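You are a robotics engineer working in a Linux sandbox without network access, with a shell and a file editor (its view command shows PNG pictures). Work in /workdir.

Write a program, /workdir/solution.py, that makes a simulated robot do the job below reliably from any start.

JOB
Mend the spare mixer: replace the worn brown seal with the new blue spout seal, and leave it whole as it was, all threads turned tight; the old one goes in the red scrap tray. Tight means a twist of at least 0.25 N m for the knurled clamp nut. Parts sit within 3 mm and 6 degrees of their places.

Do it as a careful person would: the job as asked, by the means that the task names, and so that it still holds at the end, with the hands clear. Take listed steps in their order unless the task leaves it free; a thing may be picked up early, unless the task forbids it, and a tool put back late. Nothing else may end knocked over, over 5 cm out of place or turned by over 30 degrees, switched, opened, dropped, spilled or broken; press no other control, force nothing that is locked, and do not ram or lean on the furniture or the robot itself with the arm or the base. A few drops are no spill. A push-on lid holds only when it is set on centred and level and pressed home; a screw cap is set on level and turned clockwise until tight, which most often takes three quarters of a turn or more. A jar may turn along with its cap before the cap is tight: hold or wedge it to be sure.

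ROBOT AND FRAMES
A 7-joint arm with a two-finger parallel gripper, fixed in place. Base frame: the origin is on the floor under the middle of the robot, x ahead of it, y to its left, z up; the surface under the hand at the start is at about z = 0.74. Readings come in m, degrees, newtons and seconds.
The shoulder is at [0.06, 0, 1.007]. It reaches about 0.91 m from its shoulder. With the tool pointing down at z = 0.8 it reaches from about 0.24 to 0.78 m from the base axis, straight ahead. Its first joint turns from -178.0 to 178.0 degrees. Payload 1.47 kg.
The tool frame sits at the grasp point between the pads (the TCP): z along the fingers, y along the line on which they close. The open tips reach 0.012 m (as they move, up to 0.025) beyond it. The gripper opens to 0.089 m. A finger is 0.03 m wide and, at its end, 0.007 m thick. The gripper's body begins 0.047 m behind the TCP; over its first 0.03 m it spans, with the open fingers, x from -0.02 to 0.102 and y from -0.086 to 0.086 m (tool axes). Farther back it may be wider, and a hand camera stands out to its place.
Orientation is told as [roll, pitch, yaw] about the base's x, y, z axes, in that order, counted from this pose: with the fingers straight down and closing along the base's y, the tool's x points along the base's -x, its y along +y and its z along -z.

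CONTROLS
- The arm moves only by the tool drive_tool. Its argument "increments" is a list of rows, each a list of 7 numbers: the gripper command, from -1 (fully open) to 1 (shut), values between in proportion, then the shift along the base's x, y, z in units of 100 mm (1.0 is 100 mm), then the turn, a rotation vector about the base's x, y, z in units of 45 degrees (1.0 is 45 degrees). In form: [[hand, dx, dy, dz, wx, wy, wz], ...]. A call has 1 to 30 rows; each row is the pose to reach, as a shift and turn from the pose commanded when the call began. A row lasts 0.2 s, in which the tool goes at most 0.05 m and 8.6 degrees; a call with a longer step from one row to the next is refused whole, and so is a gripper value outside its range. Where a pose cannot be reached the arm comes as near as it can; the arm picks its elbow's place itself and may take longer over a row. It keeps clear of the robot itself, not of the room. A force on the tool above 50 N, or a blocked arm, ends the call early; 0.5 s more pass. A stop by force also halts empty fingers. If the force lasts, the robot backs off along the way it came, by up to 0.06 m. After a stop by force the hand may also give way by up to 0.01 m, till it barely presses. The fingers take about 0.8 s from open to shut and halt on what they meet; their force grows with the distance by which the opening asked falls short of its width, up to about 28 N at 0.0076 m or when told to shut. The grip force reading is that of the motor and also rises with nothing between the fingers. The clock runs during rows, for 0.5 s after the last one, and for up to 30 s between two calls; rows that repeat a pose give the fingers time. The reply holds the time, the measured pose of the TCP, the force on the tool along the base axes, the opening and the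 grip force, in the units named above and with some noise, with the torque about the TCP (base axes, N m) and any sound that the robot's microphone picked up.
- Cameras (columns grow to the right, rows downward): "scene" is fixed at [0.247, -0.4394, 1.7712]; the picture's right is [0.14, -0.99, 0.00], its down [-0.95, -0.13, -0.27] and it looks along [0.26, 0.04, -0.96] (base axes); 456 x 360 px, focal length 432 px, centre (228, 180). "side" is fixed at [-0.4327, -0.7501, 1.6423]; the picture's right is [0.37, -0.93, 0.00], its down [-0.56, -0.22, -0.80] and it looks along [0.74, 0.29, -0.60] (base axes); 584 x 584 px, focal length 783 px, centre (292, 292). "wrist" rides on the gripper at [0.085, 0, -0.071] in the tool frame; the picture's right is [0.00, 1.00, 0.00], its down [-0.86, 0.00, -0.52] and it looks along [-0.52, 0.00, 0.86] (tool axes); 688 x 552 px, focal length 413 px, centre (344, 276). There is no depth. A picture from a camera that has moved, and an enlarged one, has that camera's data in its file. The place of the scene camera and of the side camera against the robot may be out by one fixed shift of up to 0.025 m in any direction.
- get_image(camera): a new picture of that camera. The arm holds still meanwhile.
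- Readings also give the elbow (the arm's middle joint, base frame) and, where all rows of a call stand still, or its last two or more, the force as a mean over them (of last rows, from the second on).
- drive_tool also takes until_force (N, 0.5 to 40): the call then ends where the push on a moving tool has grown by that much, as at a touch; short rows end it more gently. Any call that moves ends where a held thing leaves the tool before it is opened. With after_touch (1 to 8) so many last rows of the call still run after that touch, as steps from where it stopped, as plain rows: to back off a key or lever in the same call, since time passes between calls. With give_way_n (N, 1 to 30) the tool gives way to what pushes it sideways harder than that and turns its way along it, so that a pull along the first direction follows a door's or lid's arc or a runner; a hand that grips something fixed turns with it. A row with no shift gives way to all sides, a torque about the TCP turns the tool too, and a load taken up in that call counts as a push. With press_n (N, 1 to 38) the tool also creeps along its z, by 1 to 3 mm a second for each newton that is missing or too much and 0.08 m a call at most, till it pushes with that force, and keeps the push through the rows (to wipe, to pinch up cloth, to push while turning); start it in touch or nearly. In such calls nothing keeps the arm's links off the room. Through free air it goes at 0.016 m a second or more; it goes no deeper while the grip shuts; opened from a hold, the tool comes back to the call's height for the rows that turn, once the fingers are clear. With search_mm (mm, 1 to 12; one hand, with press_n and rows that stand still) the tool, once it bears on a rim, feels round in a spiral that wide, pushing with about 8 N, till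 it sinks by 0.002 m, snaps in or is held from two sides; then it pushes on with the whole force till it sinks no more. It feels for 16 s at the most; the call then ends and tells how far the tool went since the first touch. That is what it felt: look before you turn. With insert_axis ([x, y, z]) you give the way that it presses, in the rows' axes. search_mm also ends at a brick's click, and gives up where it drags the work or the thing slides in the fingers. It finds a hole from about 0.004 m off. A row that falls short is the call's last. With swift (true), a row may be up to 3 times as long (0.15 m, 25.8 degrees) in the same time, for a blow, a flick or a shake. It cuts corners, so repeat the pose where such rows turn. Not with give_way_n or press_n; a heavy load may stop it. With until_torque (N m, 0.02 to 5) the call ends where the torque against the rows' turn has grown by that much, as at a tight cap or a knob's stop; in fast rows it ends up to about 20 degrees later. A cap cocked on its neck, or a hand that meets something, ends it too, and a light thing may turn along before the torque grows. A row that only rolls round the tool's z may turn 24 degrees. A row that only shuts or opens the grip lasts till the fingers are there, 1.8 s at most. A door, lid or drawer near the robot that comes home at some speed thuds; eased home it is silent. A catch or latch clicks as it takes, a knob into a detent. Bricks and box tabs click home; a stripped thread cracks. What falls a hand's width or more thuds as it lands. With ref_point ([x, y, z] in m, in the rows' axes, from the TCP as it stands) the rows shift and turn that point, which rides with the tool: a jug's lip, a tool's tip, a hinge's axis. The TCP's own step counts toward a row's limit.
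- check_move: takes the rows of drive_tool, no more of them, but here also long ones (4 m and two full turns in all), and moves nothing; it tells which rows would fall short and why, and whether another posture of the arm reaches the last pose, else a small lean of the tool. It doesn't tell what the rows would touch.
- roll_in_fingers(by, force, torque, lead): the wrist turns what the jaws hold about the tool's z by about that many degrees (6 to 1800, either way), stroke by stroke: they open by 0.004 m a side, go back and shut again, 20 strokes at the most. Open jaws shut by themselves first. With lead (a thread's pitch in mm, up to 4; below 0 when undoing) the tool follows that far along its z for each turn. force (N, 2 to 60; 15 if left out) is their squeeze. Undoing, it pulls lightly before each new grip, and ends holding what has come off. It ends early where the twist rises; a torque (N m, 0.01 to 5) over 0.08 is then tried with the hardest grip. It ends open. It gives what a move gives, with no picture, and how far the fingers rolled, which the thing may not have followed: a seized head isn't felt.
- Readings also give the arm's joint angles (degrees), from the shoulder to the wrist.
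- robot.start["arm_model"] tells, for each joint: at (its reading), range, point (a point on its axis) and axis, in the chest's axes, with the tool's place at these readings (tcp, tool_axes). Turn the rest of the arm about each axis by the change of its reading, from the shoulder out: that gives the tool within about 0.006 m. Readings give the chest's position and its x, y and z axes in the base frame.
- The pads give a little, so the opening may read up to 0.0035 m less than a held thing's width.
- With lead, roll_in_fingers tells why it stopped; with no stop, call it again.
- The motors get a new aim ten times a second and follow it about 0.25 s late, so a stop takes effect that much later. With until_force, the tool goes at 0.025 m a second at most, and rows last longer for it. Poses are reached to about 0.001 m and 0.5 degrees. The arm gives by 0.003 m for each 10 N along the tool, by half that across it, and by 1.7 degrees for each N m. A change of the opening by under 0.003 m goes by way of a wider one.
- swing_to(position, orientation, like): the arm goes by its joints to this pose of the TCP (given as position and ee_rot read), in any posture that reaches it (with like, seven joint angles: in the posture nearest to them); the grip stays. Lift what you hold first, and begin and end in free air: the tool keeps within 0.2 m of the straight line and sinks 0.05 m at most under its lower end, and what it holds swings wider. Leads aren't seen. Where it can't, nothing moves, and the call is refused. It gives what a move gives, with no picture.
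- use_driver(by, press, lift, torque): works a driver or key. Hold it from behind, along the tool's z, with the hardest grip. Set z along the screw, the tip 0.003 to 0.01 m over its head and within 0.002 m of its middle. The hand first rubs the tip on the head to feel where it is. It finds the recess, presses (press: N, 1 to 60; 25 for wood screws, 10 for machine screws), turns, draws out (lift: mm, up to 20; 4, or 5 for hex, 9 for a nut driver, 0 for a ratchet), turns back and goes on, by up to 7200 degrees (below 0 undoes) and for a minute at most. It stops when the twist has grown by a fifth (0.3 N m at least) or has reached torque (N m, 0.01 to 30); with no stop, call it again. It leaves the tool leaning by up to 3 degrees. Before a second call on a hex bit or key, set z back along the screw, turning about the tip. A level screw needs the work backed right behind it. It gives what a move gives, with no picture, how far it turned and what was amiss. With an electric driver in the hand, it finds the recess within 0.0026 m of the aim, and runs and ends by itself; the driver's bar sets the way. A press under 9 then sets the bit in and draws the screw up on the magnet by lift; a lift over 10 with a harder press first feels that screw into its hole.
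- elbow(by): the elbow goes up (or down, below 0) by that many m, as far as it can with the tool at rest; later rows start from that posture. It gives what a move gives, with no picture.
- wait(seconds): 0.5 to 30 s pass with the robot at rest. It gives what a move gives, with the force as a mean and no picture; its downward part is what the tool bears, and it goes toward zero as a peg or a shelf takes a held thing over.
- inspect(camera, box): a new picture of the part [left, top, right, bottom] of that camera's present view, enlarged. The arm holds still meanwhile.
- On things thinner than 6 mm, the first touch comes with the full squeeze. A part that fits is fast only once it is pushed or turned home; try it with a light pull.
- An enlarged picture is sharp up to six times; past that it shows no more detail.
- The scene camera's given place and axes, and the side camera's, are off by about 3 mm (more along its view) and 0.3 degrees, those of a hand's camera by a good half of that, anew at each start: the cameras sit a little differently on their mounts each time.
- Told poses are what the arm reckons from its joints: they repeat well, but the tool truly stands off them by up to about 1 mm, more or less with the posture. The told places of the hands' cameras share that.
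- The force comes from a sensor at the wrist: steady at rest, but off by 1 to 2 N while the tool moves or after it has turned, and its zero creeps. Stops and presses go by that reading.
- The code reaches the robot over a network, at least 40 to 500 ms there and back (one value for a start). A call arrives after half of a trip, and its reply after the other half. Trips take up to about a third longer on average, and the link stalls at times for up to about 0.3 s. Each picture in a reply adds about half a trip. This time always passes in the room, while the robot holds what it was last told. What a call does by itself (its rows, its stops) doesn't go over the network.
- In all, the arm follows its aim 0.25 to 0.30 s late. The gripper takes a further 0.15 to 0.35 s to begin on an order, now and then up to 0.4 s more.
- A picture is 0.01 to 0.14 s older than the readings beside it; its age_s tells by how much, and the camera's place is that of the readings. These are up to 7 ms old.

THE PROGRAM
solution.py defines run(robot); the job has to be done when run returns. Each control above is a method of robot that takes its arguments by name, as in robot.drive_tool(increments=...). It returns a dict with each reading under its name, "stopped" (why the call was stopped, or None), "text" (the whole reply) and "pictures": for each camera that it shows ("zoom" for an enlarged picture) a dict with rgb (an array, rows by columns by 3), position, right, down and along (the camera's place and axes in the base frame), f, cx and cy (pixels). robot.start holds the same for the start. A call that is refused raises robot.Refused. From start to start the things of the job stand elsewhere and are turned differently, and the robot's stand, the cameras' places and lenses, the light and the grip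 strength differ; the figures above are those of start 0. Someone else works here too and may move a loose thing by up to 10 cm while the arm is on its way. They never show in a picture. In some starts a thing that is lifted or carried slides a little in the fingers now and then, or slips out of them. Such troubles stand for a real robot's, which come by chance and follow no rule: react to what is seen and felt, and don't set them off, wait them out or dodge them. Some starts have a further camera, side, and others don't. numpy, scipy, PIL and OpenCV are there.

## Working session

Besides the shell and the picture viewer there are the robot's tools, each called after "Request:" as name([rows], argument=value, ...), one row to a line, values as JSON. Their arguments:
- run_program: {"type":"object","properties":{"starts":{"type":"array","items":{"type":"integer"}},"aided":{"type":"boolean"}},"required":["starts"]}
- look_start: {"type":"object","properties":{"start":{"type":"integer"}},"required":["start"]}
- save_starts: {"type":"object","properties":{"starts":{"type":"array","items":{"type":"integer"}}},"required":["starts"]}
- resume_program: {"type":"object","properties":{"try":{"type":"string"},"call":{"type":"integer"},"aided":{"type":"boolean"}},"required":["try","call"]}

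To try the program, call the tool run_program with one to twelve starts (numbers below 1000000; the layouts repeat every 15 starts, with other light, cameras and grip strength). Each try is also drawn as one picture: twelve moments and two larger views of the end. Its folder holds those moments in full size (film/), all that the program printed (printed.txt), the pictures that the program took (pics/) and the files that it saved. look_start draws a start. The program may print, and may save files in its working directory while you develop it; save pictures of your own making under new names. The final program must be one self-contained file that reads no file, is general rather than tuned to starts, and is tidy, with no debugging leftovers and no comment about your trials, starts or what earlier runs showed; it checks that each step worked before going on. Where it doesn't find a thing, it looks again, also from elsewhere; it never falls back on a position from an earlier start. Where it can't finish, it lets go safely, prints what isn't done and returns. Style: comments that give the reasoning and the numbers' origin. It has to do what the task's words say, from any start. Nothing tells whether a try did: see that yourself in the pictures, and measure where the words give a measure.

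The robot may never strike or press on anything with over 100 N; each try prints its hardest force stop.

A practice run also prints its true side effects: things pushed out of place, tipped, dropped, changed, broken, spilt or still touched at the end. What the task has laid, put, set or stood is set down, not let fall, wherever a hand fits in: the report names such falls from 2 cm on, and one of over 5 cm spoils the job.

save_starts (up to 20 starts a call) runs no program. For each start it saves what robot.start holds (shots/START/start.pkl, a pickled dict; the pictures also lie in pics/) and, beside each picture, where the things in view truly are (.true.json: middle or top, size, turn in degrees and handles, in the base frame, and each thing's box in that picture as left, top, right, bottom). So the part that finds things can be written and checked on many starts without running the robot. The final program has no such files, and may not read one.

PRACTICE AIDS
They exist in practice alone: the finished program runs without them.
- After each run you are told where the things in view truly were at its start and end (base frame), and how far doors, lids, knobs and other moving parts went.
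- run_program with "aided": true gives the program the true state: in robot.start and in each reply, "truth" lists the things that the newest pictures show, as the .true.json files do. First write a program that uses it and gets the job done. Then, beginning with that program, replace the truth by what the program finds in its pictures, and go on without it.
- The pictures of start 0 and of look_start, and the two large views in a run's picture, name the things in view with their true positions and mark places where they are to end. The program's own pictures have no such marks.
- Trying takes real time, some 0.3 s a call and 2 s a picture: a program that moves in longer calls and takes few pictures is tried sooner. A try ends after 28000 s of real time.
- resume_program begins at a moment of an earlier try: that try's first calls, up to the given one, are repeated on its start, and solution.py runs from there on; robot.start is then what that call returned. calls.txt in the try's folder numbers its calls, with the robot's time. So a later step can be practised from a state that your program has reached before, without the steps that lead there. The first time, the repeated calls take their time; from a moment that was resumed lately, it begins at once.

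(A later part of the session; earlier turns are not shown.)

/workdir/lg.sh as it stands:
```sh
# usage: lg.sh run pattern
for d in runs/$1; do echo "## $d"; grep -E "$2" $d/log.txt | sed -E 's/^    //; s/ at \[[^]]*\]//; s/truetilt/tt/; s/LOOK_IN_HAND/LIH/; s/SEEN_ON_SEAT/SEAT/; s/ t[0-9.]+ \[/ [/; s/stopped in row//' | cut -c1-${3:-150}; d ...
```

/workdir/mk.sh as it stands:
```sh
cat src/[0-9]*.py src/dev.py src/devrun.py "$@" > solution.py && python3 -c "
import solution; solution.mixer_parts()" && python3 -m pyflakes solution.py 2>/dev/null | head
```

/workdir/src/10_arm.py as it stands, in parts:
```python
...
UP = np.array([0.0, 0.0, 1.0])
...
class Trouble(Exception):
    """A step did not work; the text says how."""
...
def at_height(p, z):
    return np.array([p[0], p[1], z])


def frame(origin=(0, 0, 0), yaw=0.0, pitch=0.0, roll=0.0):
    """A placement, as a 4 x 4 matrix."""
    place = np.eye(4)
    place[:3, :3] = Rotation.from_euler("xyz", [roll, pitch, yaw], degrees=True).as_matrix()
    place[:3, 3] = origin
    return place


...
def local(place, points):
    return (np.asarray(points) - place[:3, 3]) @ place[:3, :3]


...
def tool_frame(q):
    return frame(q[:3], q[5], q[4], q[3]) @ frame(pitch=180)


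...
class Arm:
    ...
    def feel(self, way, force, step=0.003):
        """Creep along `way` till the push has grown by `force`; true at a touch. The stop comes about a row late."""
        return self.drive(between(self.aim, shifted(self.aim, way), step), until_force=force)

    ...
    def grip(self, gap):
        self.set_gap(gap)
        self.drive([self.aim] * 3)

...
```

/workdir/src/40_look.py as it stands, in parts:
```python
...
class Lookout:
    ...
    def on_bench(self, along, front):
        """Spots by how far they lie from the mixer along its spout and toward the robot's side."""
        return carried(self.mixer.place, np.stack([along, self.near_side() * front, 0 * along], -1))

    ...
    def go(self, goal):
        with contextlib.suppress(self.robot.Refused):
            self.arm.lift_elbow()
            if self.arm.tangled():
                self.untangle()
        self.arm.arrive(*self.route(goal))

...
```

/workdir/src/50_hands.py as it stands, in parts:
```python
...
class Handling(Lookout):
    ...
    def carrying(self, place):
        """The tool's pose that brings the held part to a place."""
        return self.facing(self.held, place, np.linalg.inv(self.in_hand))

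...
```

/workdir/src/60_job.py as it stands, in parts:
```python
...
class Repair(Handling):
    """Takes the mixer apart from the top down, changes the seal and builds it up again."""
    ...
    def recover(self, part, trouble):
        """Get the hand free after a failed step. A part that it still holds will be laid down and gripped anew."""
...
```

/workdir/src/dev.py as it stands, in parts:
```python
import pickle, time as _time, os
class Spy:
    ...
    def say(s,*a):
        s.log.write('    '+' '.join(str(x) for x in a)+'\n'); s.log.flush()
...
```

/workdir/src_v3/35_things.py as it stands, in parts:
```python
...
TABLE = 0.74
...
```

```bash
cd /workdir && cat src/35_things.py src/40_look.py
```

```text
# ---------------------------------------------------------------- the things

TABLE = 0.74
STEM_TOP, POST_TOP, PLATE_TOP = 0.168, 0.134, 0.035            # heights on the mixer count from the table
BOARD = 0.016                                      # the rails of the parts board
PITCH, THREAD_TURNS = 0.0015, 4                    # the nut's thread
TWIST = 0.45                                       # N m: well over the 0.25 asked, under the 0.6 where the pads slip
SQUEEZE = 0.009                                    # gives the full grip, yet empty fingers stay off the loose stem
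PLAY = 0.016                                       # the fingers come and go this much wider than the part
SEEN = 0.36                                        # a fit's score is over 0.4 on the thing, under 0.3 beside it
GLIMPSED = 0.24                                    # a score that is worth a closer look

# Colours: ranges of red/green and blue/green, with the grey bench as white.
GREY = ((0.75, 1.2), (0.85, 1.35))
BRASS = ((1.1, 1.6), (0.0, 0.6))
BROWN = ((1.2, 1.7), (0.6, 0.92))
BLUE = ((0.0, 0.72), (1.55, 9.0))
RED = ((1.5, 9.0), (0.8, 1.2))


def hand_boxes(gap):
    """One side of the hand as boxes in the tool's frame: finger, knuckle, body with camera, wrist."""
    return [([-0.015, gap / 2, -0.017], [0.015, gap / 2 + 0.009, tip(gap)]),
            ([-0.018, gap / 2, -0.047], [0.018, gap / 2 + 0.042, -0.017]),
            ([-0.025, 0.0, -0.077], [0.102, 0.086, -0.047]),
            ([-0.060, 0.0, -0.250], [0.102, 0.086, -0.077])]


def hand_corners(gap):
    """The corners of each of those boxes, on both sides."""
    corners = np.array([box_corners(*box) for box in hand_boxes(gap)])
    return np.hstack([corners, corners * [1, -1, 1]])


def finger_ends(gap):
    """A grid on the end faces of both fingers, and a millimetre beyond."""
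    x, y = np.mgrid[-0.016:0.017:0.002, gap / 2:gap / 2 + 0.011:0.002]
    return np.dstack([np.tile(x, 2), np.hstack([y, -y]), np.tile(0 * x + tip(gap), 2)])


def hand_room(tool, gap, points):
    """The least distance from the points to the hand."""
    p = local(tool, points)
    p[:, 1] = np.abs(p[:, 1])
    return min(np.linalg.norm(np.maximum(np.maximum(low - p, p - high), 0), axis=1).min(initial=1.0)
               for low, high in hand_boxes(gap))


class Thing:
    """Something to be found on the bench. `turns` are the turns about the vertical that look different."""

    def __init__(self, name, shape, colour, turns=(0,), spacing=0.003):
        self.name, self.shape, self.colour, self.turns = name, shape, colour, turns
        self.body = filling(shape, spacing)
        self.hull = np.vstack([carried(solid.place, solid.corners()) for solid in shape])
        self.round = len(turns) == 1
        self.rests = [frame()]                     # the ways it lies when all is well
        self.place = None                          # where it was last seen or put
        self.mounted = False                       # it is on its seat
        self.lost_at = None                        # where it left the fingers, as long as it may lie any way up

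    def points(self, place=None):
        return carried(self.place if place is None else place, self.body)

    def middle(self, place=None):
        return self.points(place).mean(0)

    def floor(self, place):
        return carried(place, self.hull)[:, 2].min()

    def alike(self, a, b):
        """Are these two placements the same within 4 mm and 8 degrees?"""
        return np.linalg.norm((a - b)[:3, 3]) < 0.004 and a[:3, 2] @ b[:3, 2] > 0.99

    def settled(self, place):
        """What seems within 8 degrees of lying flat does lie flat, and what seems near the table lies on it."""
        flat = frame(place[:3, 3], bearing(place[:, 0])) @ frame(-self.rests[0][:3, 3]) @ self.rests[0]
        if self.alike(place, flat):
            place = frame(self.middle(place) - self.middle(flat)) @ flat
        above = self.floor(place) - TABLE
        return frame(-UP * above * (above < 0.003)) @ place

    def lying(self, pitch=0.0, roll=0.0, floor=0.0):
        """Its placement when it lies tipped like that on a floor."""
        turn = frame(pitch=pitch, roll=roll)
        return frame(UP * (floor - self.floor(turn))) @ turn


class Hold(NamedTuple):
    """The tool's placement in the part's frame, the opening then, and by how much the pinch misses the pads' middle.
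    With a plain hold the part can go on the mixer."""
    tool: np.ndarray
    width: float
    plain: bool = True
    off_centre: float = 0.0


class Waist(NamedTuple):
    """Where a part is round and can be pinched from all sides, and how far the pads' tip and edge should overlap."""
    place: np.ndarray
    width: float
    bite: float
    edge: float = 0.006
    turns: tuple = tuple(range(0, 360, 15))

    def holds(self):
        for turn, pitch, side in itertools.product(self.turns, range(0, 360, 10), (0, -1, 1)):
            x = side * (0.015 - self.edge)
            tool = self.place @ frame(yaw=turn, pitch=pitch) @ frame([x, 0, self.bite - tip(self.width)])
            yield Hold(tool, self.width, False, abs(x))


class Part(Thing):
    """A part of the mixer. Its foot sits at the height `seat` and begins to fit closely at `entry`.
    `hold` is the tool's pose, in the part's frame, that puts it on, and `width` the opening then.
    `falls` are the (pitch, roll) in which it can come to rest; the first is the right way up."""

    def __init__(self, name, shape, colour, seat, entry, width, hold, falls, turns=(0,), waists=None):
        super().__init__(name, shape, colour, turns)
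        self.seat, self.entry, self.hold, self.lean = seat, entry, Hold(tool_frame(hold), width), hold[4]
        self.height = shape[0].section[:, 1].max()
        bite = min(self.height / 2, 0.008)
        self.waists = waists or [Waist(frame(UP * bite), width, bite)]
        self.rests = [self.lying(*falls[0])]
        self.falls = [self.lying(*fall) for fall in falls] + [self.lying(*falls[0], z) for z in (BOARD, PLATE_TOP)]
        self.propped = [self.lying(pitch + by, roll) for pitch, roll in falls for by in (-15, 15) if not self.round]

    def holds(self):
        for turn in range(0, 360, 15) if self.round else [0]:
            yield Hold(frame(yaw=turn) @ self.hold.tool, self.hold.width)
        for waist in self.waists:
            yield from waist.holds()

    def landing(self, in_hand, width, most=55):
        """The tool's placement, over a floor at z = 0 and leaning by `most` degrees at most, that sets the part down
        most nearly the right way up, and by how many degrees it misses. A millimetre of fall counts as two."""
        exact = frame(-(self.rests[0] @ np.linalg.inv(in_hand))[:3, 3]) @ self.rests[0] @ np.linalg.inv(in_hand)
        lean, way = np.radians(np.mgrid[0:56:5, 0:360:10].reshape(2, -1))
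        ups = np.vstack([exact[2, :3], np.c_[np.sin(lean) * np.cos(way), np.sin(lean) * np.sin(way), -np.cos(lean)]])
        own = (carried(in_hand, self.hull) @ ups.T).min(0)
        hand = (hand_corners(width + PLAY) @ ups.T).min(1)
        low = np.minimum(own, hand[0])
        fall = own - low + np.maximum(ups @ self.middle(in_hand) - own - 0.032, 0)     # no part rests higher
        miss = np.degrees(np.arccos(np.clip(ups @ ups[0], -1, 1))) + 2000 * fall
        miss += 1000 * ((hand[1:].min(0) < low + 0.006) | (ups[:, 2] > -np.cos(np.radians(most + 1))))
        best = np.argmin(miss)
        return frame(-UP * low[best]) @ righting(exact[:3, :3] @ ups[best]) @ exact, miss[best]


def by_corner(z):
    """The hold on a seal. Its seat is deeper under the stem's top than the fingers are long, so the hand leans by
    45 degrees and pinches it with the pads' lower corners, which end `z` over its foot."""
    leaning = pose([0, 0, z], 180, 45)
    return shifted(leaning, -tool_frame(leaning)[:3, :3] @ [-0.015, 0, tip(0.05)])


def mixer_parts():
    """From the top down, and last the new seal. The fingertips end just over the part below."""
    cup = [(0, 0), (90, 0), (180, 0), (25, 0), (155, 0)]
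    hoop = [(0, 0), (20, 0), (40, 0), (60, 0), (90, 0)]        # it may lean on something or stand on edge
    # The spout would swing down from its hub unless the fingers close along the tube. It lies on hub and nozzle.
    tube_and_rims = [Waist(frame([0.052, 0, 0.0266], pitch=74.3), 0.021, 0.008),
                     *[Waist(frame(UP * z), 0.049, 0.003, 0.003, (75, 90, 105, 255, 270, 285)) for z in (0.001, 0.039)]]
    return [Part("handle", HANDLE, GREY, 0.154, STEM_TOP, 0.040, pose([0, 0, 0.027], 180),
                 [(0, 0), (8, 90), (8, -90), (-6, 180)], range(0, 360, 6)),
            Part("dome cover", DOME, GREY, 0.128, 0.1455, 0.055, pose([0, 0, 0.025], 180), cup),
            Part("clamp nut", NUT, BRASS, 0.122, POST_TOP, 0.048, pose([0, 0, 0.027], 180), cup),
            Part("slide ring", RING, GREY, 0.117, POST_TOP, 0.049, pose([0, 0, 0.0238], 180), hoop),
            Part("spout", SPOUT, GREY, 0.076, POST_TOP, 0.021, pose([0.048, 0, 0.039], 180),
                 [(10, 0), (5, 90), (5, -90), (-7.5, 180)], range(0, 360, 4), tube_and_rims),
            Part("brown seal", SEAL, BROWN, 0.070, POST_TOP, 0.050, by_corner(-0.0005), hoop),
            Part("blue seal", SEAL, BLUE, 0.070, POST_TOP, 0.050, by_corner(-0.003), hoop)]


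# ---------------------------------------------------------------- moving about and finding things

class Lookout:
    """Knows the things on the bench, moves the hand among them and finds them with the hand camera."""

    def __init__(self, robot):
        self.robot, self.arm = robot, Arm(robot)
        self.parts = mixer_parts()
        self.handle, self.dome, self.nut, self.ring, self.spout, self.old, self.new = self.parts
        self.new.rests.append(self.new.lying(floor=BOARD))
        self.tray = Thing("scrap tray", TRAY, RED, range(0, 90, 6))
        self.tray.body = self.tray.body[(np.abs(self.tray.body).max(1) > 0.05) | (self.tray.body[:, 2] < 0.003)]
        self.mixer = Thing("mixer", PLATE + BODY + POST + CARTRIDGE, GREY, spacing=0.004)
        self.held, self.in_hand = None, None       # the part in the fingers, and its placement in the tool's frame
        self.mount = np.zeros(3)                   # the camera's offset from its told place
        self.first = View(robot.start["pictures"]["wrist"], tool_frame(self.arm.at), OPEN, self.mount)
        self.white = None                          # the bench's colour in this light
        self.near, self.far = [], []               # overviews of the bench before anything was moved
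        self.heading = None                        # the side on which the camera rides at the mixer

    def around(self, *but):
        """Points in everything whose place is known."""
        things = [t for t in (self.mixer, self.tray, *self.parts) if t.place is not None and t not in but]
        return np.vstack([t.points() for t in things] + [np.zeros((1, 3))])

    def built(self, but=None):
        """The shape of the mixer with the parts that are on it now."""
        things = [self.mixer] + [p for p in self.parts if p.mounted and p is not but]
        return [solid for thing in things for solid in placed(thing.shape, thing.place)]

    def on_axis(self, height):
        return self.mixer.place @ frame(UP * height)

    def near_side(self):
        """1 if the robot stands to the left of the spout, -1 if to its right."""
        return np.sign(local(self.mixer.place, SHOULDER)[1])

    def on_bench(self, along, front):
        """Spots by how far they lie from the mixer along its spout and toward the robot's side."""
        return carried(self.mixer.place, np.stack([along, self.near_side() * front, 0 * along], -1))

    def route(self, goal):
        """Up, across and down, no higher than it takes to pass over everything. A hand that leans outward is about
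        in line with the forearm, and to swivel it there would roll the wrist over: it swivels upright."""
        arm, points = self.arm, self.around(self.held)
        load = carried(self.in_hand, self.held.body[::5]) if self.held else hand_corners(arm.gap)[0]
        tree = cKDTree(points)

        def passes(q):
            tool = tool_frame(q)
            below = carried(tool, load)            # nothing loose on the bench is 0.07 m tall
            return (below[:, 2].min() > TABLE + 0.07 and hand_room(tool, arm.gap, points) > 0.012
                    and tree.query(below, distance_upper_bound=0.012)[0].min() > 0.012)

        for z in np.arange(min(arm.aim[2], goal[2], 1.0), 1.04, 0.015):
            a, b = (raised_to(q, max(q[2], z)) for q in (arm.aim, goal))
            way = [a, b] if abs(swivel(a) - swivel(b)) + abs(a[3] - b[3]) < 20 else [a, upright(a), upright(b), b]
            if all(passes(q) for leg in zip(way, way[1:]) for q in between(*leg, 0.02)):
                break
        return [*way, goal]

    def untangle(self):
        """High over the bench there is room to get the arm back into its plain posture."""
        arm = self.arm
        with contextlib.suppress(OutOfReach):
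            arm.move(raised_to(arm.aim, max(arm.aim[2], TABLE + 0.32)))
        arm.swing(pose(at_height(SHOULDER, TABLE + 0.36) + 0.45 * toward(outward(arm.at)), outward(arm.at)))

    def go(self, goal):
        with contextlib.suppress(self.robot.Refused):
            self.arm.lift_elbow()
            if self.arm.tangled():
                self.untangle()
        self.arm.arrive(*self.route(goal))

    def look(self, point=None, half=0.0):
        """A picture of the hand camera; given a point in its view, an enlarged one of what lies within `half`."""
        tool = tool_frame(self.arm.at)
        if point is not None:                      # the camera rides on the tool, so the first view tells the pixels
            point = carried(self.first.tool, local(tool, point))
            uv, r = self.first.pixels(point), self.first.f * half / np.linalg.norm(point - self.first.eye)
            box = np.clip([uv - r, uv + r], 0, self.first.rgb.shape[1::-1])
            if np.ptp(box, axis=0).min() > r:
                reply = self.robot.inspect(camera="wrist", box=[int(x) for x in box.ravel()])
                return View(reply["pictures"]["zoom"], tool, self.arm.gap, self.mount)
        return View(self.robot.get_image(camera="wrist")["pictures"]["wrist"], tool, self.arm.gap, self.mount)

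    def kept_clear(self, q):
        """The pose, brought within reach and raised till the open hand is well clear of everything."""
        while hand_room(tool_frame(drawn_in(q)), OPEN, self.around(self.held)) < 0.035:
            q = shifted(q, UP * 0.01)
        return drawn_in(q)

    def vantage(self, spot, height):
        """The pose from which the camera, which is tipped by 31 degrees, looks down on a spot from that height.
        It stays where the arm reaches easily, and looks on from there."""
        back = stretch(spot) - np.clip(stretch(spot), 0.38, 0.70)
        q = pose(at_height(spot - back * toward(outward(spot)), TABLE + height), outward(spot),
                 31 + np.degrees(np.arctan2(back, height)))
        return self.kept_clear(shifted(q, -tool_frame(q)[:3, :3] @ local(self.first.tool, self.first.eye)))

    def go_to_look(self, q):
        if not self.held:
            self.arm.set_gap(OPEN)
        self.go(q)

    def look_down(self, spot, height):
        self.go_to_look(self.vantage(spot, height))
        return self.look()

    def over_mixer(self, height, turn=0.0, along=0.0):
        self.go_to_look(pose(carried(self.mixer.place, [along, 0, height]), self.heading + turn))

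    def find_mixer(self):
        """Look along the bench, first where the scene camera is aimed."""
        whole = self.mixer.shape + [s for p in self.parts[:5] for s in placed(p.shape, frame(UP * p.seat))]
        scene = self.robot.start["pictures"]["scene"]
        eye, along = np.array(scene["position"]), np.array(scene["along"])
        ahead = outward(eye + along * (TABLE - eye[2]) / along[2])
        for i, (side, reach) in enumerate([(0, 0.62), (0, 0.74), (30, 0.62), (-30, 0.62), (60, 0.62), (-60, 0.62)]):
            spot = at_height(SHOULDER, TABLE) + reach * toward(ahead + side)
            if i == 0:
                self.arm.swing(self.vantage(spot, 0.47))
            view = self.look_down(spot, 0.47)
            guesses = hunt(view, whole, frame(UP * TABLE), spot, 0.22, range(0, 360, 6), 6)
            place, score = best_of(fit(view, whole, g, freedom([3, 3, 0], [0, 0, 3]), 60) for g in guesses)
            if score > 0.3 and self.survey_mixer(place):
                self.white, self.near = np.median(view.rgb.reshape(-1, 3), 0), [view]
                for thing in (self.new, self.tray):
                    thing.place, _ = best_of(self.search(view, thing, place[:3, 3], 0.33))
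                return
        raise Trouble("the mixer was not found")

    def set_mixer(self, place):
        self.mixer.place = place
        self.heading = bearing(place[:, 0]) + 180.0            # away from the spout
        for part in self.parts:
            if part.mounted:
                part.place = self.on_axis(part.seat)

    def survey_mixer(self, guess):
        """Look closely from two opposite sides. The camera's own offset turns with the hand and the mixer does not,
        which tells the two apart."""
        for part in self.parts[:6]:
            part.mounted = True
        self.set_mixer(guess)
        top = HANDLE + placed(DOME, frame(UP * (self.dome.seat - self.handle.seat)))
        fits = []
        for turn in (180, 0):
            self.over_mixer(0.22, turn)
            view = self.look()
            place, score = fit(view, top, self.handle.place, freedom([3, 3, 2], [0, 0, 1]))
            if score < SEEN:
                return False
            fits.append(place[:3, 3])
        middle = at_height(np.mean(fits, 0), TABLE + self.handle.seat)
        self.mount = self.mount + view.tool[:3, :3].T @ (middle - at_height(fits[1], np.mean(fits, 0)[2]))
        plate, _ = fit(view, PLATE, guess, freedom([3, 3, 2], [0, 0, 1]))
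        self.set_mixer(frame(at_height(middle, TABLE), bearing(plate[:, 0])))
        return True

    def look_around(self):
        """Overviews of the bench's far corners, where a part might roll."""
        for along, front in [(-0.3, 0.2), (-0.2, -0.06), (0.2, -0.06), (0.35, 0.2)]:
            with contextlib.suppress(OutOfReach):
                self.far.append(self.look_down(self.on_bench(along, front), 0.44))

    def looks_right(self, view, thing, place):
        points = thing.points(place)[::3]
        r, g, b = view.colour(points[~hidden(self.built(thing), points, view.eye)]) / self.white
        return all(low < x < high for x, (low, high) in zip((r / g, b / g), thing.colour))

    def plausible(self, view, thing, place):
        points = thing.points(place)[::5] + UP * 0.003         # a picture tells heights no better than that
        return (points[:, 2].min() > TABLE - 0.009 and inside(self.built(thing), points).mean() < 0.25
                and self.looks_right(view, thing, place))

    def unexplained(self, view, thing):
        """Parts look alike, so those that are still where they were put are taken out of the view."""
        for other in self.parts:
            if other not in (thing, self.held) and other.place is not None and not other.mounted:
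                points = other.points()[view.shows(other.points())]
                if len(points) and (len(points) < 0.7 * len(other.body)
                                    or fit(view, other.shape, other.place, freedom([3, 3, 1], [0, 0, 2]))[1] > SEEN):
                    view = view.without(view.covered_by(points))
        return view

    def search(self, view, thing, spot, half, rests=None, least=SEEN):
        """The placements and scores, best first, in which this view may show the thing within `half` of the spot.
        What has fallen may lie any way up, askew, and on the board or the mixer's plate."""
        view, ways, free = self.unexplained(view, thing), thing.rests, freedom([2.5, 2.5, 2], [0, 0, 3])
        if thing.lost_at is not None:
            ways, free = thing.falls + thing.propped * (half < 0.1), freedom([3, 3, 4], [6, 6, 3])
        fits = []
        for rest in rests or [frame(-at_height(thing.middle(way), 0)) @ way for way in ways]:
            turns = range(0, 360, 15) if thing.round and 1 < tilt(rest) < 179 else thing.turns
            guesses = hunt(view, thing.shape, frame(UP * TABLE) @ rest, spot, half, turns, 40)
            guesses = itertools.islice((g for g in guesses if self.looks_right(view, thing, g)), 4)
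            fits += [fit(view, thing.shape, g, free, 100, self.built(thing)) for g in guesses]
        distinct = []
        for place, score in sorted(fits, key=lambda f: -f[1]):
            again = any(thing.alike(place, other) for other, _ in distinct)
            if score > least and not again and self.plausible(view, thing, place):
                distinct.append((place, score))
        return distinct

    def look_aslant(self, part, fits, heading):
        """From above, a part may look the same either way up, and a tilt hardly shows: a second view settles it.
        Gives the best placement, and its score over both views."""
        middle, top = part.middle(fits[0][0]), part.points(fits[0][0])[:, 2].max()
        back = max(max(TABLE + 0.065, top - 0.03) - middle[2], 0) * (UP + 0.7 * toward(heading))       # well clear
        self.go_to_look(self.kept_clear(pose(middle + UP * 0.09 + back, heading)))
        view = self.look(middle, 0.02 + np.ptp(part.hull[:, 0]) / 2)
        refits = []
        for guess, first in [f for f in fits if apart(part.middle(f[0]), middle) < 0.03][:12]:
            place, score = fit(view, part.shape, guess, freedom([2, 2, 5], [7, 7, 2]), cover=self.built(part))
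            if score > SEEN and self.plausible(view, part, place):
                refits.append((place, (first + 2 * score) / 3))
        return best_of(refits)

    def seek_on_mixer(self, part):
        """Has the part fallen back over the stem? On the post it hangs level. Above that it may lie askew, and the
        spout may have tipped till its nozzle stands on the bench."""
        rests = [frame(UP * z) for z in np.arange(part.seat, part.entry + 0.004, 0.007)]
        rests += [frame(UP * z, pitch=pitch) for z in np.arange(part.entry - 0.006, STEM_TOP + 0.008, 0.01)
                  for pitch in range(0, 90 if part is self.spout else 40, 18)]
        self.over_mixer(0.24, 180)
        view = self.look()
        if fits := self.search(view, part, self.mixer.place[:3, 3], 0.012, rests):
            for heading in (self.heading, outward(self.mixer.place[:3, 3])):
                yield (*self.look_aslant(part, fits, heading), view)

    def seek_closely(self, thing, spot, half):
        """From above; what has fallen also from either side, first from that where the mixer cannot hide it."""
        view = self.look_down(spot, 0.26)
        half += 0.05 * (not thing.round)           # or a long part could be matched by its hub alone, turned wrongly
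        if thing.lost_at is None:
            yield (*best_of(self.search(view, thing, spot, half)), view)
        elif fits := self.search(view, thing, spot, half, least=GLIMPSED):
            side = np.copysign(135, wrap(outward(spot) - outward(self.mixer.place[:3, 3])))
            for turn in (side, -side):
                yield (*self.look_aslant(thing, fits, outward(spot) + turn), view)

    def seek_from_afar(self, thing, overviews):
        """Repeat these overviews, and look closely at whatever is a little like the thing. A grey part, which has no
        colour to tell it by, stands out as what is new in them."""
        for earlier in overviews:
            self.go_to_look(pose_of(earlier.tool))
            view, tried = self.look(), []
            view = view.without(view.same_as(earlier) & (thing.colour is GREY))
            for place, _ in self.search(view, thing, view.eye, 0.32, least=GLIMPSED):
                if len(tried) < 3 and all(apart(thing.middle(place), other) > 0.03 for other in tried):
                    tried.append(thing.middle(place))
                    with contextlib.suppress(OutOfReach):
                        yield from self.seek_closely(thing, tried[-1], 0.04)

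    def seek_nearby(self, thing):
        if thing.lost_at is None and thing.place is not None:
            yield from self.seek_closely(thing, thing.middle(), 0.02)
        if thing.lost_at is not None and apart(thing.lost_at, self.mixer.place[:3, 3]) < 0.15:
            with contextlib.suppress(OutOfReach):
                yield from self.seek_on_mixer(thing)
        yield from self.seek_from_afar(thing, self.near)

    def find(self, thing):
        """Set the thing's place, and give a close view of it. A fallen thing takes a clearer sighting, or two that
        agree; a doubtful one counts if none is better."""
        for sightings in (self.seek_nearby(thing), self.seek_from_afar(thing, self.far)):
            found = []
            for place, score, view in sightings:
                if place is not None:
                    agreed = any(thing.alike(place, other) and score + more > 0.92 for other, more, _ in found)
                    found.append((place, score, view))
                    if agreed or score > (0.5 if thing.lost_at is None else 0.58):
                        break
            if found:
                place, _, view = best_of(found)
                thing.place = thing.settled(place)
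                return view
        raise Missing(f"the {thing.name} was not found")

    def look_in_hand(self):
        """Measure how the held part sits; it may have slid and tipped between the pads. Gives the view, or None
        if that does not show it."""
        part = self.held
        guess = tool_frame(self.arm.at) @ self.in_hand
        view = self.look(carried(guess, UP * part.height / 2), 0.042)
        place, score = fit(view, part.shape, guess, freedom([3, 1, 5], [2, 8, 2 * (not part.round)], view.tool), 300)
        if score < SEEN:
            return None
        self.in_hand = np.linalg.inv(view.tool) @ place
        return view
```

```bash
cd /workdir && sed -i 's/LIMIT=30/LIMIT=40/' src/dev.py && cat > src/t4.py <<'EOF'
def devsetup(robot):
    """dev only: lets one part fall beside the mounted spout's tube, then goes on with the job"""
    key=int(robot.start['pictures']['wrist']['rgb'].sum()); rng=np.random.default_rng(key)
    cases=[('handle','put_on'),('dome cover','put_on'),('handle','put_on'),('clamp nut','put_on')]
    chosen=[cases[int(rng.integers(4))],[('handle','park'),('dome cover','park'),('clamp nut','park')][int(rng.integers(3))]]
    robot.say('CASES',chosen)
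    t0=Repair.transfer
    def transfer(s,p,put):
        def drop(p):
            a=s.arm; spot=s.on_bench(rng.uniform(0.10,0.15),rng.uniform(0.035,0.05))
            s.go(s.carrying(frame(at_height(spot,TABLE+0.15),s.heading+180)))
            a.feel(-UP*0.06,3.0)
            robot.say('DROP',p.name,np.round(local(s.mixer.place,(tool_frame(a.aim)@s.in_hand)[:3,3]),3))
            with contextlib.suppress(Trouble): a.grip(s.width+0.006)
            s.held=None; p.lost_at=a.at[:3]; p.place=None
            s.recover(p,Trouble())
        if (p.name,put.__name__) in chosen: t0(s,p,drop)
        return t0(s,p,put)
    Repair.transfer=transfer
EOF
sh mk.sh src/t4.py
```

```text
(no output)
```

Request:
run_program(starts=[1,3,4,7,8,12], aided=true)

```text
start 1: the program ran to its end; ended at 1150 s after 411 calls; force stops 0; side effects: none; picture: runs/037_start1/film.png
truly, at the start (base frame, m): blue spout seal middle [0.154, 0.779, 0.759], turned -16.0 degrees; swivel spout middle [0.297, 0.58, 0.847], turned 45.0 degrees; slide ring middle [0.248, 0.629, 0.86], turned 45.0 degrees; dome cover middle [0.247, 0.629, 0.88], turned 45.0 degrees; mixer handle middle [0.271, 0.606, 0.911], turned 45.0 degrees; worn brown seal middle [0.248, 0.629, 0.813], turned 45.0 degrees; mixer scrap top [0.502, 0.509, 0.744], turned -45.0 degrees; filter housing middle [0.559, 0.325, 0.805], turned -45.0 degrees
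truly, at the end (base frame, m): blue spout seal middle [0.154, 0.779, 0.759], turned -16.0 degrees; swivel spout middle [0.302, 0.585, 0.847], turned 51.0 degrees; slide ring middle [0.248, 0.629, 0.86], turned 51.0 degrees; mixer cartridge middle [0.248, 0.629, 0.876], turned 45.0 degrees; knurled clamp nut middle [0.298, 0.522, 0.751], turned 143.0 degrees; dome cover middle [0.113, 0.544, 0.752], turned 45.0 degrees; mixer handle middle [0.001, 0.588, 0.757], turned 45.0 degrees; worn brown seal middle [0.247, 0.63, 0.813], turned 45.0 degrees; mixer scrap top [0.502, 0.509, 0.744], turned -45.0 degrees; red scrap tray middle [0.502, 0.509, 0.751], turned -45.0 degrees; filter housing middle [0.559, 0.325, 0.805], turned -45.0 degrees; filter housing middle [0.622, 0.389, 0.805], turned -45.0 degrees; mixer leaflet middle [0.569, 0.833, 0.873], turned -44.0 degrees; filter housing middle [0.686, 0.453, 0.805], turned -45.0 degrees
clamp nut: the fingers met something on the way down
Could not take off the clamp nut: it failed time after time.

start 3: the program ran to its end; ended at 1375 s after 593 calls; force stops 0; side effects: none; picture: runs/037_start3/film.png
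truly, at the start (base frame, m): blue spout seal middle [0.345, 0.595, 0.759], turned -11.0 degrees; swivel spout middle [0.509, 0.438, 0.847], turned 45.0 degrees; slide ring middle [0.46, 0.488, 0.86], turned 45.0 degrees; knurled clamp nut middle [0.46, 0.488, 0.874], turned 45.0 degrees; dome cover middle [0.46, 0.488, 0.88], turned 45.0 degrees; mixer handle middle [0.483, 0.465, 0.911], turned 45.0 degrees; worn brown seal middle [0.46, 0.488, 0.813], turned 45.0 degrees; mixer scrap top [0.714, 0.368, 0.744], turned -45.0 degrees
truly, at the end (base frame, m): blue spout seal middle [0.46, 0.488, 0.813], turned -35.0 degrees; swivel spout middle [0.508, 0.437, 0.847], turned 44.0 degrees; slide ring middle [0.46, 0.487, 0.86], turned 46.0 degrees; mixer cartridge middle [0.46, 0.488, 0.876], turned 45.0 degrees; knurled clamp nut middle [0.46, 0.488, 0.874], turned 175.0 degrees; dome cover middle [0.46, 0.488, 0.88], turned 65.0 degrees; mixer handle middle [0.483, 0.465, 0.911], turned 46.0 degrees; worn brown seal middle [0.718, 0.37, 0.747], turned 21.0 degrees; mixer scrap top [0.714, 0.368, 0.744], turned -45.0 degrees; mixer leaflet middle [0.7, 0.71, 0.873], turned -42.0 degrees; mixer parts board middle [0.315, 0.685, 0.762], turned -11.0 degrees; red scrap tray middle [0.714, 0.368, 0.751], turned -45.0 degrees
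dome cover: the spout does not swivel
handle: it is not in the fingers
The mixer is whole again with the blue seal; the brown one is in the tray.

start 4: the program ran to its end; ended at 1440 s after 562 calls; force stops 0; side effects: none; picture: runs/037_start4/film.png
truly, at the start (base frame, m): blue spout seal middle [0.176, 0.66, 0.759], turned -12.0 degrees; swivel spout middle [0.368, 0.509, 0.847], turned 45.0 degrees; slide ring middle [0.319, 0.558, 0.86], turned 45.0 degrees; dome cover middle [0.318, 0.559, 0.88], turned 45.0 degrees; mixer handle middle [0.342, 0.535, 0.911], turned 45.0 degrees; worn brown seal middle [0.318, 0.559, 0.813], turned 45.0 degrees; mixer scrap top [0.573, 0.438, 0.744], turned -45.0 degrees
truly, at the end (base frame, m): blue spout seal middle [0.319, 0.558, 0.813], turned -23.0 degrees; swivel spout middle [0.367, 0.508, 0.847], turned 44.0 degrees; slide ring middle [0.319, 0.558, 0.86], turned 44.0 degrees; mixer cartridge middle [0.318, 0.559, 0.876], turned 45.0 degrees; knurled clamp nut middle [0.318, 0.559, 0.874], turned 156.0 degrees; dome cover middle [0.318, 0.559, 0.88], turned 0.0 degrees; mixer handle middle [0.341, 0.535, 0.911], turned 45.0 degrees; worn brown seal middle [0.576, 0.442, 0.747], turned 25.0 degrees; mixer scrap top [0.573, 0.439, 0.744], turned -45.0 degrees; mixer parts board middle [0.146, 0.75, 0.762], turned -12.0 degrees; mixer leaflet middle [0.623, 0.73, 0.873], turned -30.0 degrees; red scrap tray middle [0.573, 0.439, 0.751], turned -45.0 degrees
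handle: the spout does not swivel
The mixer is whole again with the blue seal; the brown one is in the tray.

start 7: the program ran to its end; ended at 1421 s after 579 calls; force stops 0; side effects: none; picture: runs/037_start7/film.png
truly, at the start (base frame, m): blue spout seal middle [0.218, 0.591, 0.759], turned -13.0 degrees; swivel spout middle [0.439, 0.509, 0.847], turned 45.0 degrees; slide ring middle [0.389, 0.558, 0.86], turned 45.0 degrees; dome cover middle [0.389, 0.559, 0.88], turned 45.0 degrees; mixer handle middle [0.412, 0.535, 0.911], turned 45.0 degrees; worn brown seal middle [0.389, 0.559, 0.813], turned 45.0 degrees; mixer scrap top [0.518, 0.463, 0.744], turned 74.0 degrees
truly, at the end (base frame, m): blue spout seal middle [0.389, 0.558, 0.813], turned -27.0 degrees; swivel spout middle [0.44, 0.511, 0.847], turned 47.0 degrees; slide ring middle [0.388, 0.559, 0.86], turned 48.0 degrees; mixer cartridge middle [0.389, 0.559, 0.876], turned 45.0 degrees; knurled clamp nut middle [0.389, 0.559, 0.874], turned 3.0 degrees; dome cover middle [0.389, 0.559, 0.88], turned 45.0 degrees; mixer handle middle [0.412, 0.535, 0.911], turned 45.0 degrees; worn brown seal middle [0.529, 0.471, 0.747], turned 32.0 degrees; mixer scrap top [0.526, 0.469, 0.744], turned 74.0 degrees; red scrap tray middle [0.526, 0.469, 0.751], turned 74.0 degrees; mixer parts board middle [0.189, 0.681, 0.762], turned -13.0 degrees; mixer leaflet middle [0.567, 0.838, 0.873], turned -27.0 degrees
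clamp nut: it is not in the fingers
The mixer is whole again with the blue seal; the brown one is in the tray.

start 8: the program ran to its end; ended at 1484 s after 390 calls; force stops 0; side effects: none; picture: runs/037_start8/film.png
truly, at the start (base frame, m): blue spout seal middle [0.703, -0.092, 0.759], turned -109.0 degrees; swivel spout middle [0.58, -0.297, 0.847], turned -45.0 degrees; slide ring middle [0.629, -0.248, 0.86], turned -45.0 degrees; knurled clamp nut middle [0.629, -0.248, 0.874], turned -45.0 degrees; dome cover middle [0.629, -0.248, 0.88], turned -45.0 degrees; mixer handle middle [0.606, -0.271, 0.911], turned -45.0 degrees; worn brown seal middle [0.629, -0.248, 0.813], turned -45.0 degrees; mixer scrap top [0.509, -0.502, 0.744], turned -135.0 degrees
truly, at the end (base frame, m): blue spout seal middle [0.703, -0.092, 0.759], turned -109.0 degrees; swivel spout middle [0.58, -0.297, 0.847], turned -45.0 degrees; slide ring middle [0.629, -0.248, 0.86], turned -45.0 degrees; mixer cartridge middle [0.629, -0.248, 0.876], turned -45.0 degrees; knurled clamp nut middle [0.629, -0.248, 0.874], turned -45.0 degrees; dome cover middle [0.629, -0.248, 0.88], turned -45.0 degrees; mixer handle middle [0.589, -0.192, 0.757], turned 123.0 degrees; worn brown seal middle [0.629, -0.248, 0.813], turned -45.0 degrees; mixer scrap top [0.509, -0.502, 0.744], turned -135.0 degrees
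handle: it slipped out of the fingers
handle: the hand cannot get at it
handle: the fingers met something on the way down
Could not take off the handle: it failed time after time.

start 12: the program crashed; ended at 1931 s after 736 calls; force stops 0; side effects: mixer scrap is still touched; picture: runs/037_start12/film.png
truly, at the start (base frame, m): blue spout seal middle [0.272, 0.616, 0.759], turned -12.0 degrees; swivel spout middle [0.439, 0.509, 0.847], turned 45.0 degrees; slide ring middle [0.389, 0.558, 0.86], turned 45.0 degrees; knurled clamp nut middle [0.389, 0.559, 0.874], turned 45.0 degrees; dome cover middle [0.389, 0.559, 0.88], turned 45.0 degrees; mixer handle middle [0.412, 0.535, 0.911], turned 45.0 degrees; worn brown seal middle [0.389, 0.559, 0.813], turned 45.0 degrees; mixer scrap top [0.479, 0.438, 0.744], turned -61.0 degrees; red scrap tray middle [0.479, 0.438, 0.751], turned -61.0 degrees; filter housing middle [0.7, 0.255, 0.805], turned -45.0 degrees
truly, at the end (base frame, m): blue spout seal middle [0.388, 0.559, 0.813], turned -53.0 degrees; swivel spout middle [0.321, 0.576, 0.847], turned -104.0 degrees; slide ring middle [0.389, 0.558, 0.86], turned -104.0 degrees; mixer cartridge middle [0.389, 0.559, 0.876], turned 45.0 degrees; knurled clamp nut middle [0.389, 0.559, 0.874], turned 176.0 degrees; dome cover middle [0.389, 0.559, 0.88], turned 96.0 degrees; mixer handle middle [0.48, 0.361, 0.764], turned 28.0 degrees; worn brown seal middle [0.478, 0.434, 0.747], turned 35.0 degrees; mixer scrap top [0.473, 0.431, 0.744], turned -59.0 degrees; red scrap tray middle [0.473, 0.431, 0.751], turned -59.0 degrees; filter housing middle [0.7, 0.255, 0.805], turned -45.0 degrees; filter housing middle [0.764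, 0.318, 0.805], turned -45.0 degrees; filter housing middle [0.827, 0.382, 0.805], turned -45.0 degrees; orange ceramic cartridge middle [0.767, 0.187, 0.788], turned -45.0 degrees; mixer parts board middle [0.242, 0.706, 0.762], turned -12.0 degrees; mixer leaflet middle [0.604, 0.785, 0.873], turned -51.0 degrees
dome cover: the spout does not swivel
dome cover: the fingers met something on the way down
handle: the fingers met something on the way down
Traceback (most recent call last):
  File "solution.py", line 1580, in transfer
    self.pick(part, None if part.mounted else self.find(part))
    ~~~~~~~~~^^^^^^^^^^^^^^^^^^^^^^^^^^^^^^^^^^^^^^^^^^^^^^^^^
  File "solution.py", line 1357, in pick
    self.reach_for(hold, goal, clear, floor=not threaded)
    ~~~~~~~~~~~~~~^^^^^^^^^^^^^^^^^^^^^^^^^^^^^^^^^^^^^^^
  File "solution.py", line 1252, in reach_for
    raise Trouble("the fingers met something on the way down")
<run_path>.Trouble: the fingers met something on the way down

During handling of the above exception, another exception occurred:

Traceback (most recent call last):
  File "solution.py", line 1737, in run
    try: _run(robot)
         ~~~~^^^^^^^
  File "solution.py", line 1649, in run
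    Repair(robot).run()
    ~~~~~~~~~~~~~~~~~^^
  File "solution.py", line 1634, in run
    step()
    ~~~~^^
  File "solution.py", line 1621, in <lambda>
    return f"{verb} the {part.name}", lambda: self.transfer(part, put)
                                              ~~~~~~~~~~~~~^^^^^^^^^^^
  File "solution.py", line 1757, in transfer
    return t0(s,p,put)
  File "solution.py", line 1713, in w
    try: r=m(s,*a,**k)
           ~^^^^^^^^^^
  File "solution.py", line 1592, in transfer
    self.recover(part, trouble)
    ~~~~~~~~~~~~^^^^^^^^^^^^^^^
  File "solution.py", line 1556, in recover
    arm.drive([arm.aim] * 3)
    ~~~~~~~~~^^^^^^^^^^^^^^^
  File "solution.py", line 236, in drive
    self.note(self.robot.drive_tool(increments=self.rows(batch), **stops))
              ~~~~~~~~~~~~~~~~~~~~~^^^^^^^^^^^^^^^^^^^^^^^^^^^^^^^^^^^^^^
  File "solution.py", line 1665, in call
    if _time.time()-_T0>60*LIMIT: s.say('TIMEOUT'); raise SystemError('dev time limit')
                                                    ^^^^^^^^^^^^^^^^^^^^^^^^^^^^^^^^^^^
SystemError: dev time limit
```

```bash
cd /workdir; sh lg.sh '037_start*' 'CASES|DROP|SWIVEL|PRINT|CHOOSE_HOLD.*False' 170 | uniq -c | cut -c5-
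```

```text
  1 ## runs/037_start1
  1 CASES [('dome cover', 'put_on'), ('clamp nut', 'park')]
  1 DROP clamp nut [ 0.112 -0.04   0.09 ]
 14 PRINT clamp nut: the fingers met something on the way down
  1 PRINT Could not take off the clamp nut: it failed time after time.
  1 PRINT Not done: take off the clamp nut, take off the slide ring, take off the spout, measure the post, scrap the brown seal, fit the blue seal, fit the spout, fit the sli
  1 ## runs/037_start12
  1 CASES [('handle', 'put_on'), ('dome cover', 'park')]
  1 DROP dome cover [ 0.12  -0.039  0.129]
  1 PRINT dome cover: the spout does not swivel
  5 PRINT dome cover: the fingers met something on the way down
  1 PRINT dome cover: the spout does not swivel
  1 SWIVEL_SPOUT  swivel sp 44.0 slide rin 44.0 knurled c 45.0 dome cove 100.0 mixer car 45.0 sc 0.00
  1 DROP handle [ 0.149 -0.042  0.097]
  1 SWIVEL_SPOUT  swivel sp -104.0 slide rin -104.0 knurled c 176.0 dome cove 96.0 mixer car 45.0 sc 0.00
  2 PRINT handle: the fingers met something on the way down
  1 CHOOSE_HOLD handle plain False w 0.04 tool [0.0 -0.0 -134.9] miss 0 sc 0.00
  1 PRINT handle: the fingers met something on the way down
  1 CHOOSE_HOLD handle plain False w 0.04 tool [0.0 -0.0 133.4] miss 0 sc 0.00
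  1 PRINT handle: the fingers met something on the way down
  1 CHOOSE_HOLD handle plain False w 0.04 tool [0.0 -0.0 -166.7] miss 0 sc 0.00
  1 PRINT handle: the fingers met something on the way down
  1 CHOOSE_HOLD handle plain False w 0.04 tool [0.0 -0.0 -32.5] miss 0 sc 0.00
  1 PRINT handle: the fingers met something on the way down
  1 CHOOSE_HOLD handle plain False w 0.04 tool [0.0 -0.0 -0.5] miss 0 sc 0.00
  1 PRINT handle: the fingers met something on the way down
  1 CHOOSE_HOLD handle plain False w 0.04 tool [0.0 -0.0 160.1] miss 0 sc 0.00
  1 PRINT handle: the fingers met something on the way down
  1 ## runs/037_start3
  1 CASES [('handle', 'put_on'), ('dome cover', 'park')]
  1 DROP dome cover [ 0.147 -0.045  0.117]
  3 PRINT dome cover: the spout does not swivel
  1 SWIVEL_SPOUT  swivel sp 45.0 slide rin 45.0 knurled c 45.0 dome cove 60.0 mixer car None sc 0.00
  1 PRINT handle: it is not in the fingers
  1 DROP handle [ 0.127 -0.045  0.09 ]
  1 SWIVEL_SPOUT  swivel sp -105.0 slide rin -101.0 knurled c 175.0 dome cove 65.0 mixer car 45.0 sc 0.00
  1 CHOOSE_HOLD handle plain False w 0.04 tool [0.0 -0.0 118.8] miss 0 sc 0.00
  1 SWIVEL_SPOUT  swivel sp 44.0 slide rin 46.0 knurled c 175.0 dome cove 65.0 mixer car 45.0 sc 0.00
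  1 PRINT The mixer is whole again with the blue seal; the brown one is in the tray.
  1 ## runs/037_start4
  1 CASES [('dome cover', 'put_on'), ('handle', 'park')]
  1 DROP handle [ 0.135 -0.039  0.122]
  1 PRINT handle: the spout does not swivel
  1 CHOOSE_HOLD handle plain False w 0.04 tool [0.0 -0.0 117.5] miss 0 sc 0.00
  1 SWIVEL_SPOUT  swivel sp 44.0 slide rin 44.0 knurled c 45.0 dome cove 45.0 mixer car 45.0 sc 0.00
  1 DROP dome cover [ 0.12  -0.047  0.114]
  1 SWIVEL_SPOUT  swivel sp -104.0 slide rin -104.0 knurled c 157.0 dome cove 45.0 mixer car 45.0 sc 0.00
  1 SWIVEL_SPOUT  swivel sp 44.0 slide rin 44.0 knurled c 156.0 dome cove 0.0 mixer car 45.0 sc 0.00
  1 PRINT The mixer is whole again with the blue seal; the brown one is in the tray.
  1 ## runs/037_start7
  1 CASES [('handle', 'put_on'), ('clamp nut', 'park')]
  1 DROP clamp nut [ 0.143 -0.042  0.118]
  1 CHOOSE_HOLD clamp nut plain False w 0.048 tool [2.7 -29.7 -1.3] miss 95 sc 0.00
  1 CHOOSE_HOLD clamp nut plain False w 0.048 tool [15.3 -10.4 -109.2] miss 25 sc 0.00
  1 PRINT clamp nut: it is not in the fingers
  1 DROP handle [ 0.136 -0.047  0.09 ]
  1 CHOOSE_HOLD handle plain False w 0.04 tool [21.1 -0.2 -154.3] miss 35 sc 0.00
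  1 PRINT The mixer is whole again with the blue seal; the brown one is in the tray.
  1 ## runs/037_start8
  1 CASES [('dome cover', 'put_on'), ('handle', 'park')]
  1 PRINT handle: it slipped out of the fingers
  1 PRINT handle: the hand cannot get at it
  1 CHOOSE_HOLD handle plain False w 0.04 tool [0.0 -0.0 -65.9] miss 0 sc 0.00
  1 PRINT handle: the fingers met something on the way down
  1 CHOOSE_HOLD handle plain False w 0.04 tool [0.0 -10.0 -51.9] miss 0 sc 0.00
  1 PRINT handle: the fingers met something on the way down
  1 CHOOSE_HOLD handle plain False w 0.04 tool [0.0 -0.0 -52.6] miss 0 sc 0.00
  1 PRINT handle: the fingers met something on the way down
  1 CHOOSE_HOLD handle plain False w 0.04 tool [0.0 -0.0 -50.8] miss 0 sc 0.00
  1 PRINT handle: the fingers met something on the way down
  1 CHOOSE_HOLD handle plain False w 0.04 tool [0.0 -10.0 -48.1] miss 0 sc 0.00
  1 PRINT handle: the fingers met something on the way down
  1 CHOOSE_HOLD handle plain False w 0.04 tool [0.0 -10.0 -43.8] miss 0 sc 0.00
  1 PRINT handle: the fingers met something on the way down
  6 PRINT handle: the hand cannot get at it
  1 PRINT Could not take off the handle: it failed time after time.
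  1 PRINT Not done: take off the handle, take off the dome cover, take off the clamp nut, take off the slide ring, take off the spout, measure the post, scrap the brown seal,
```

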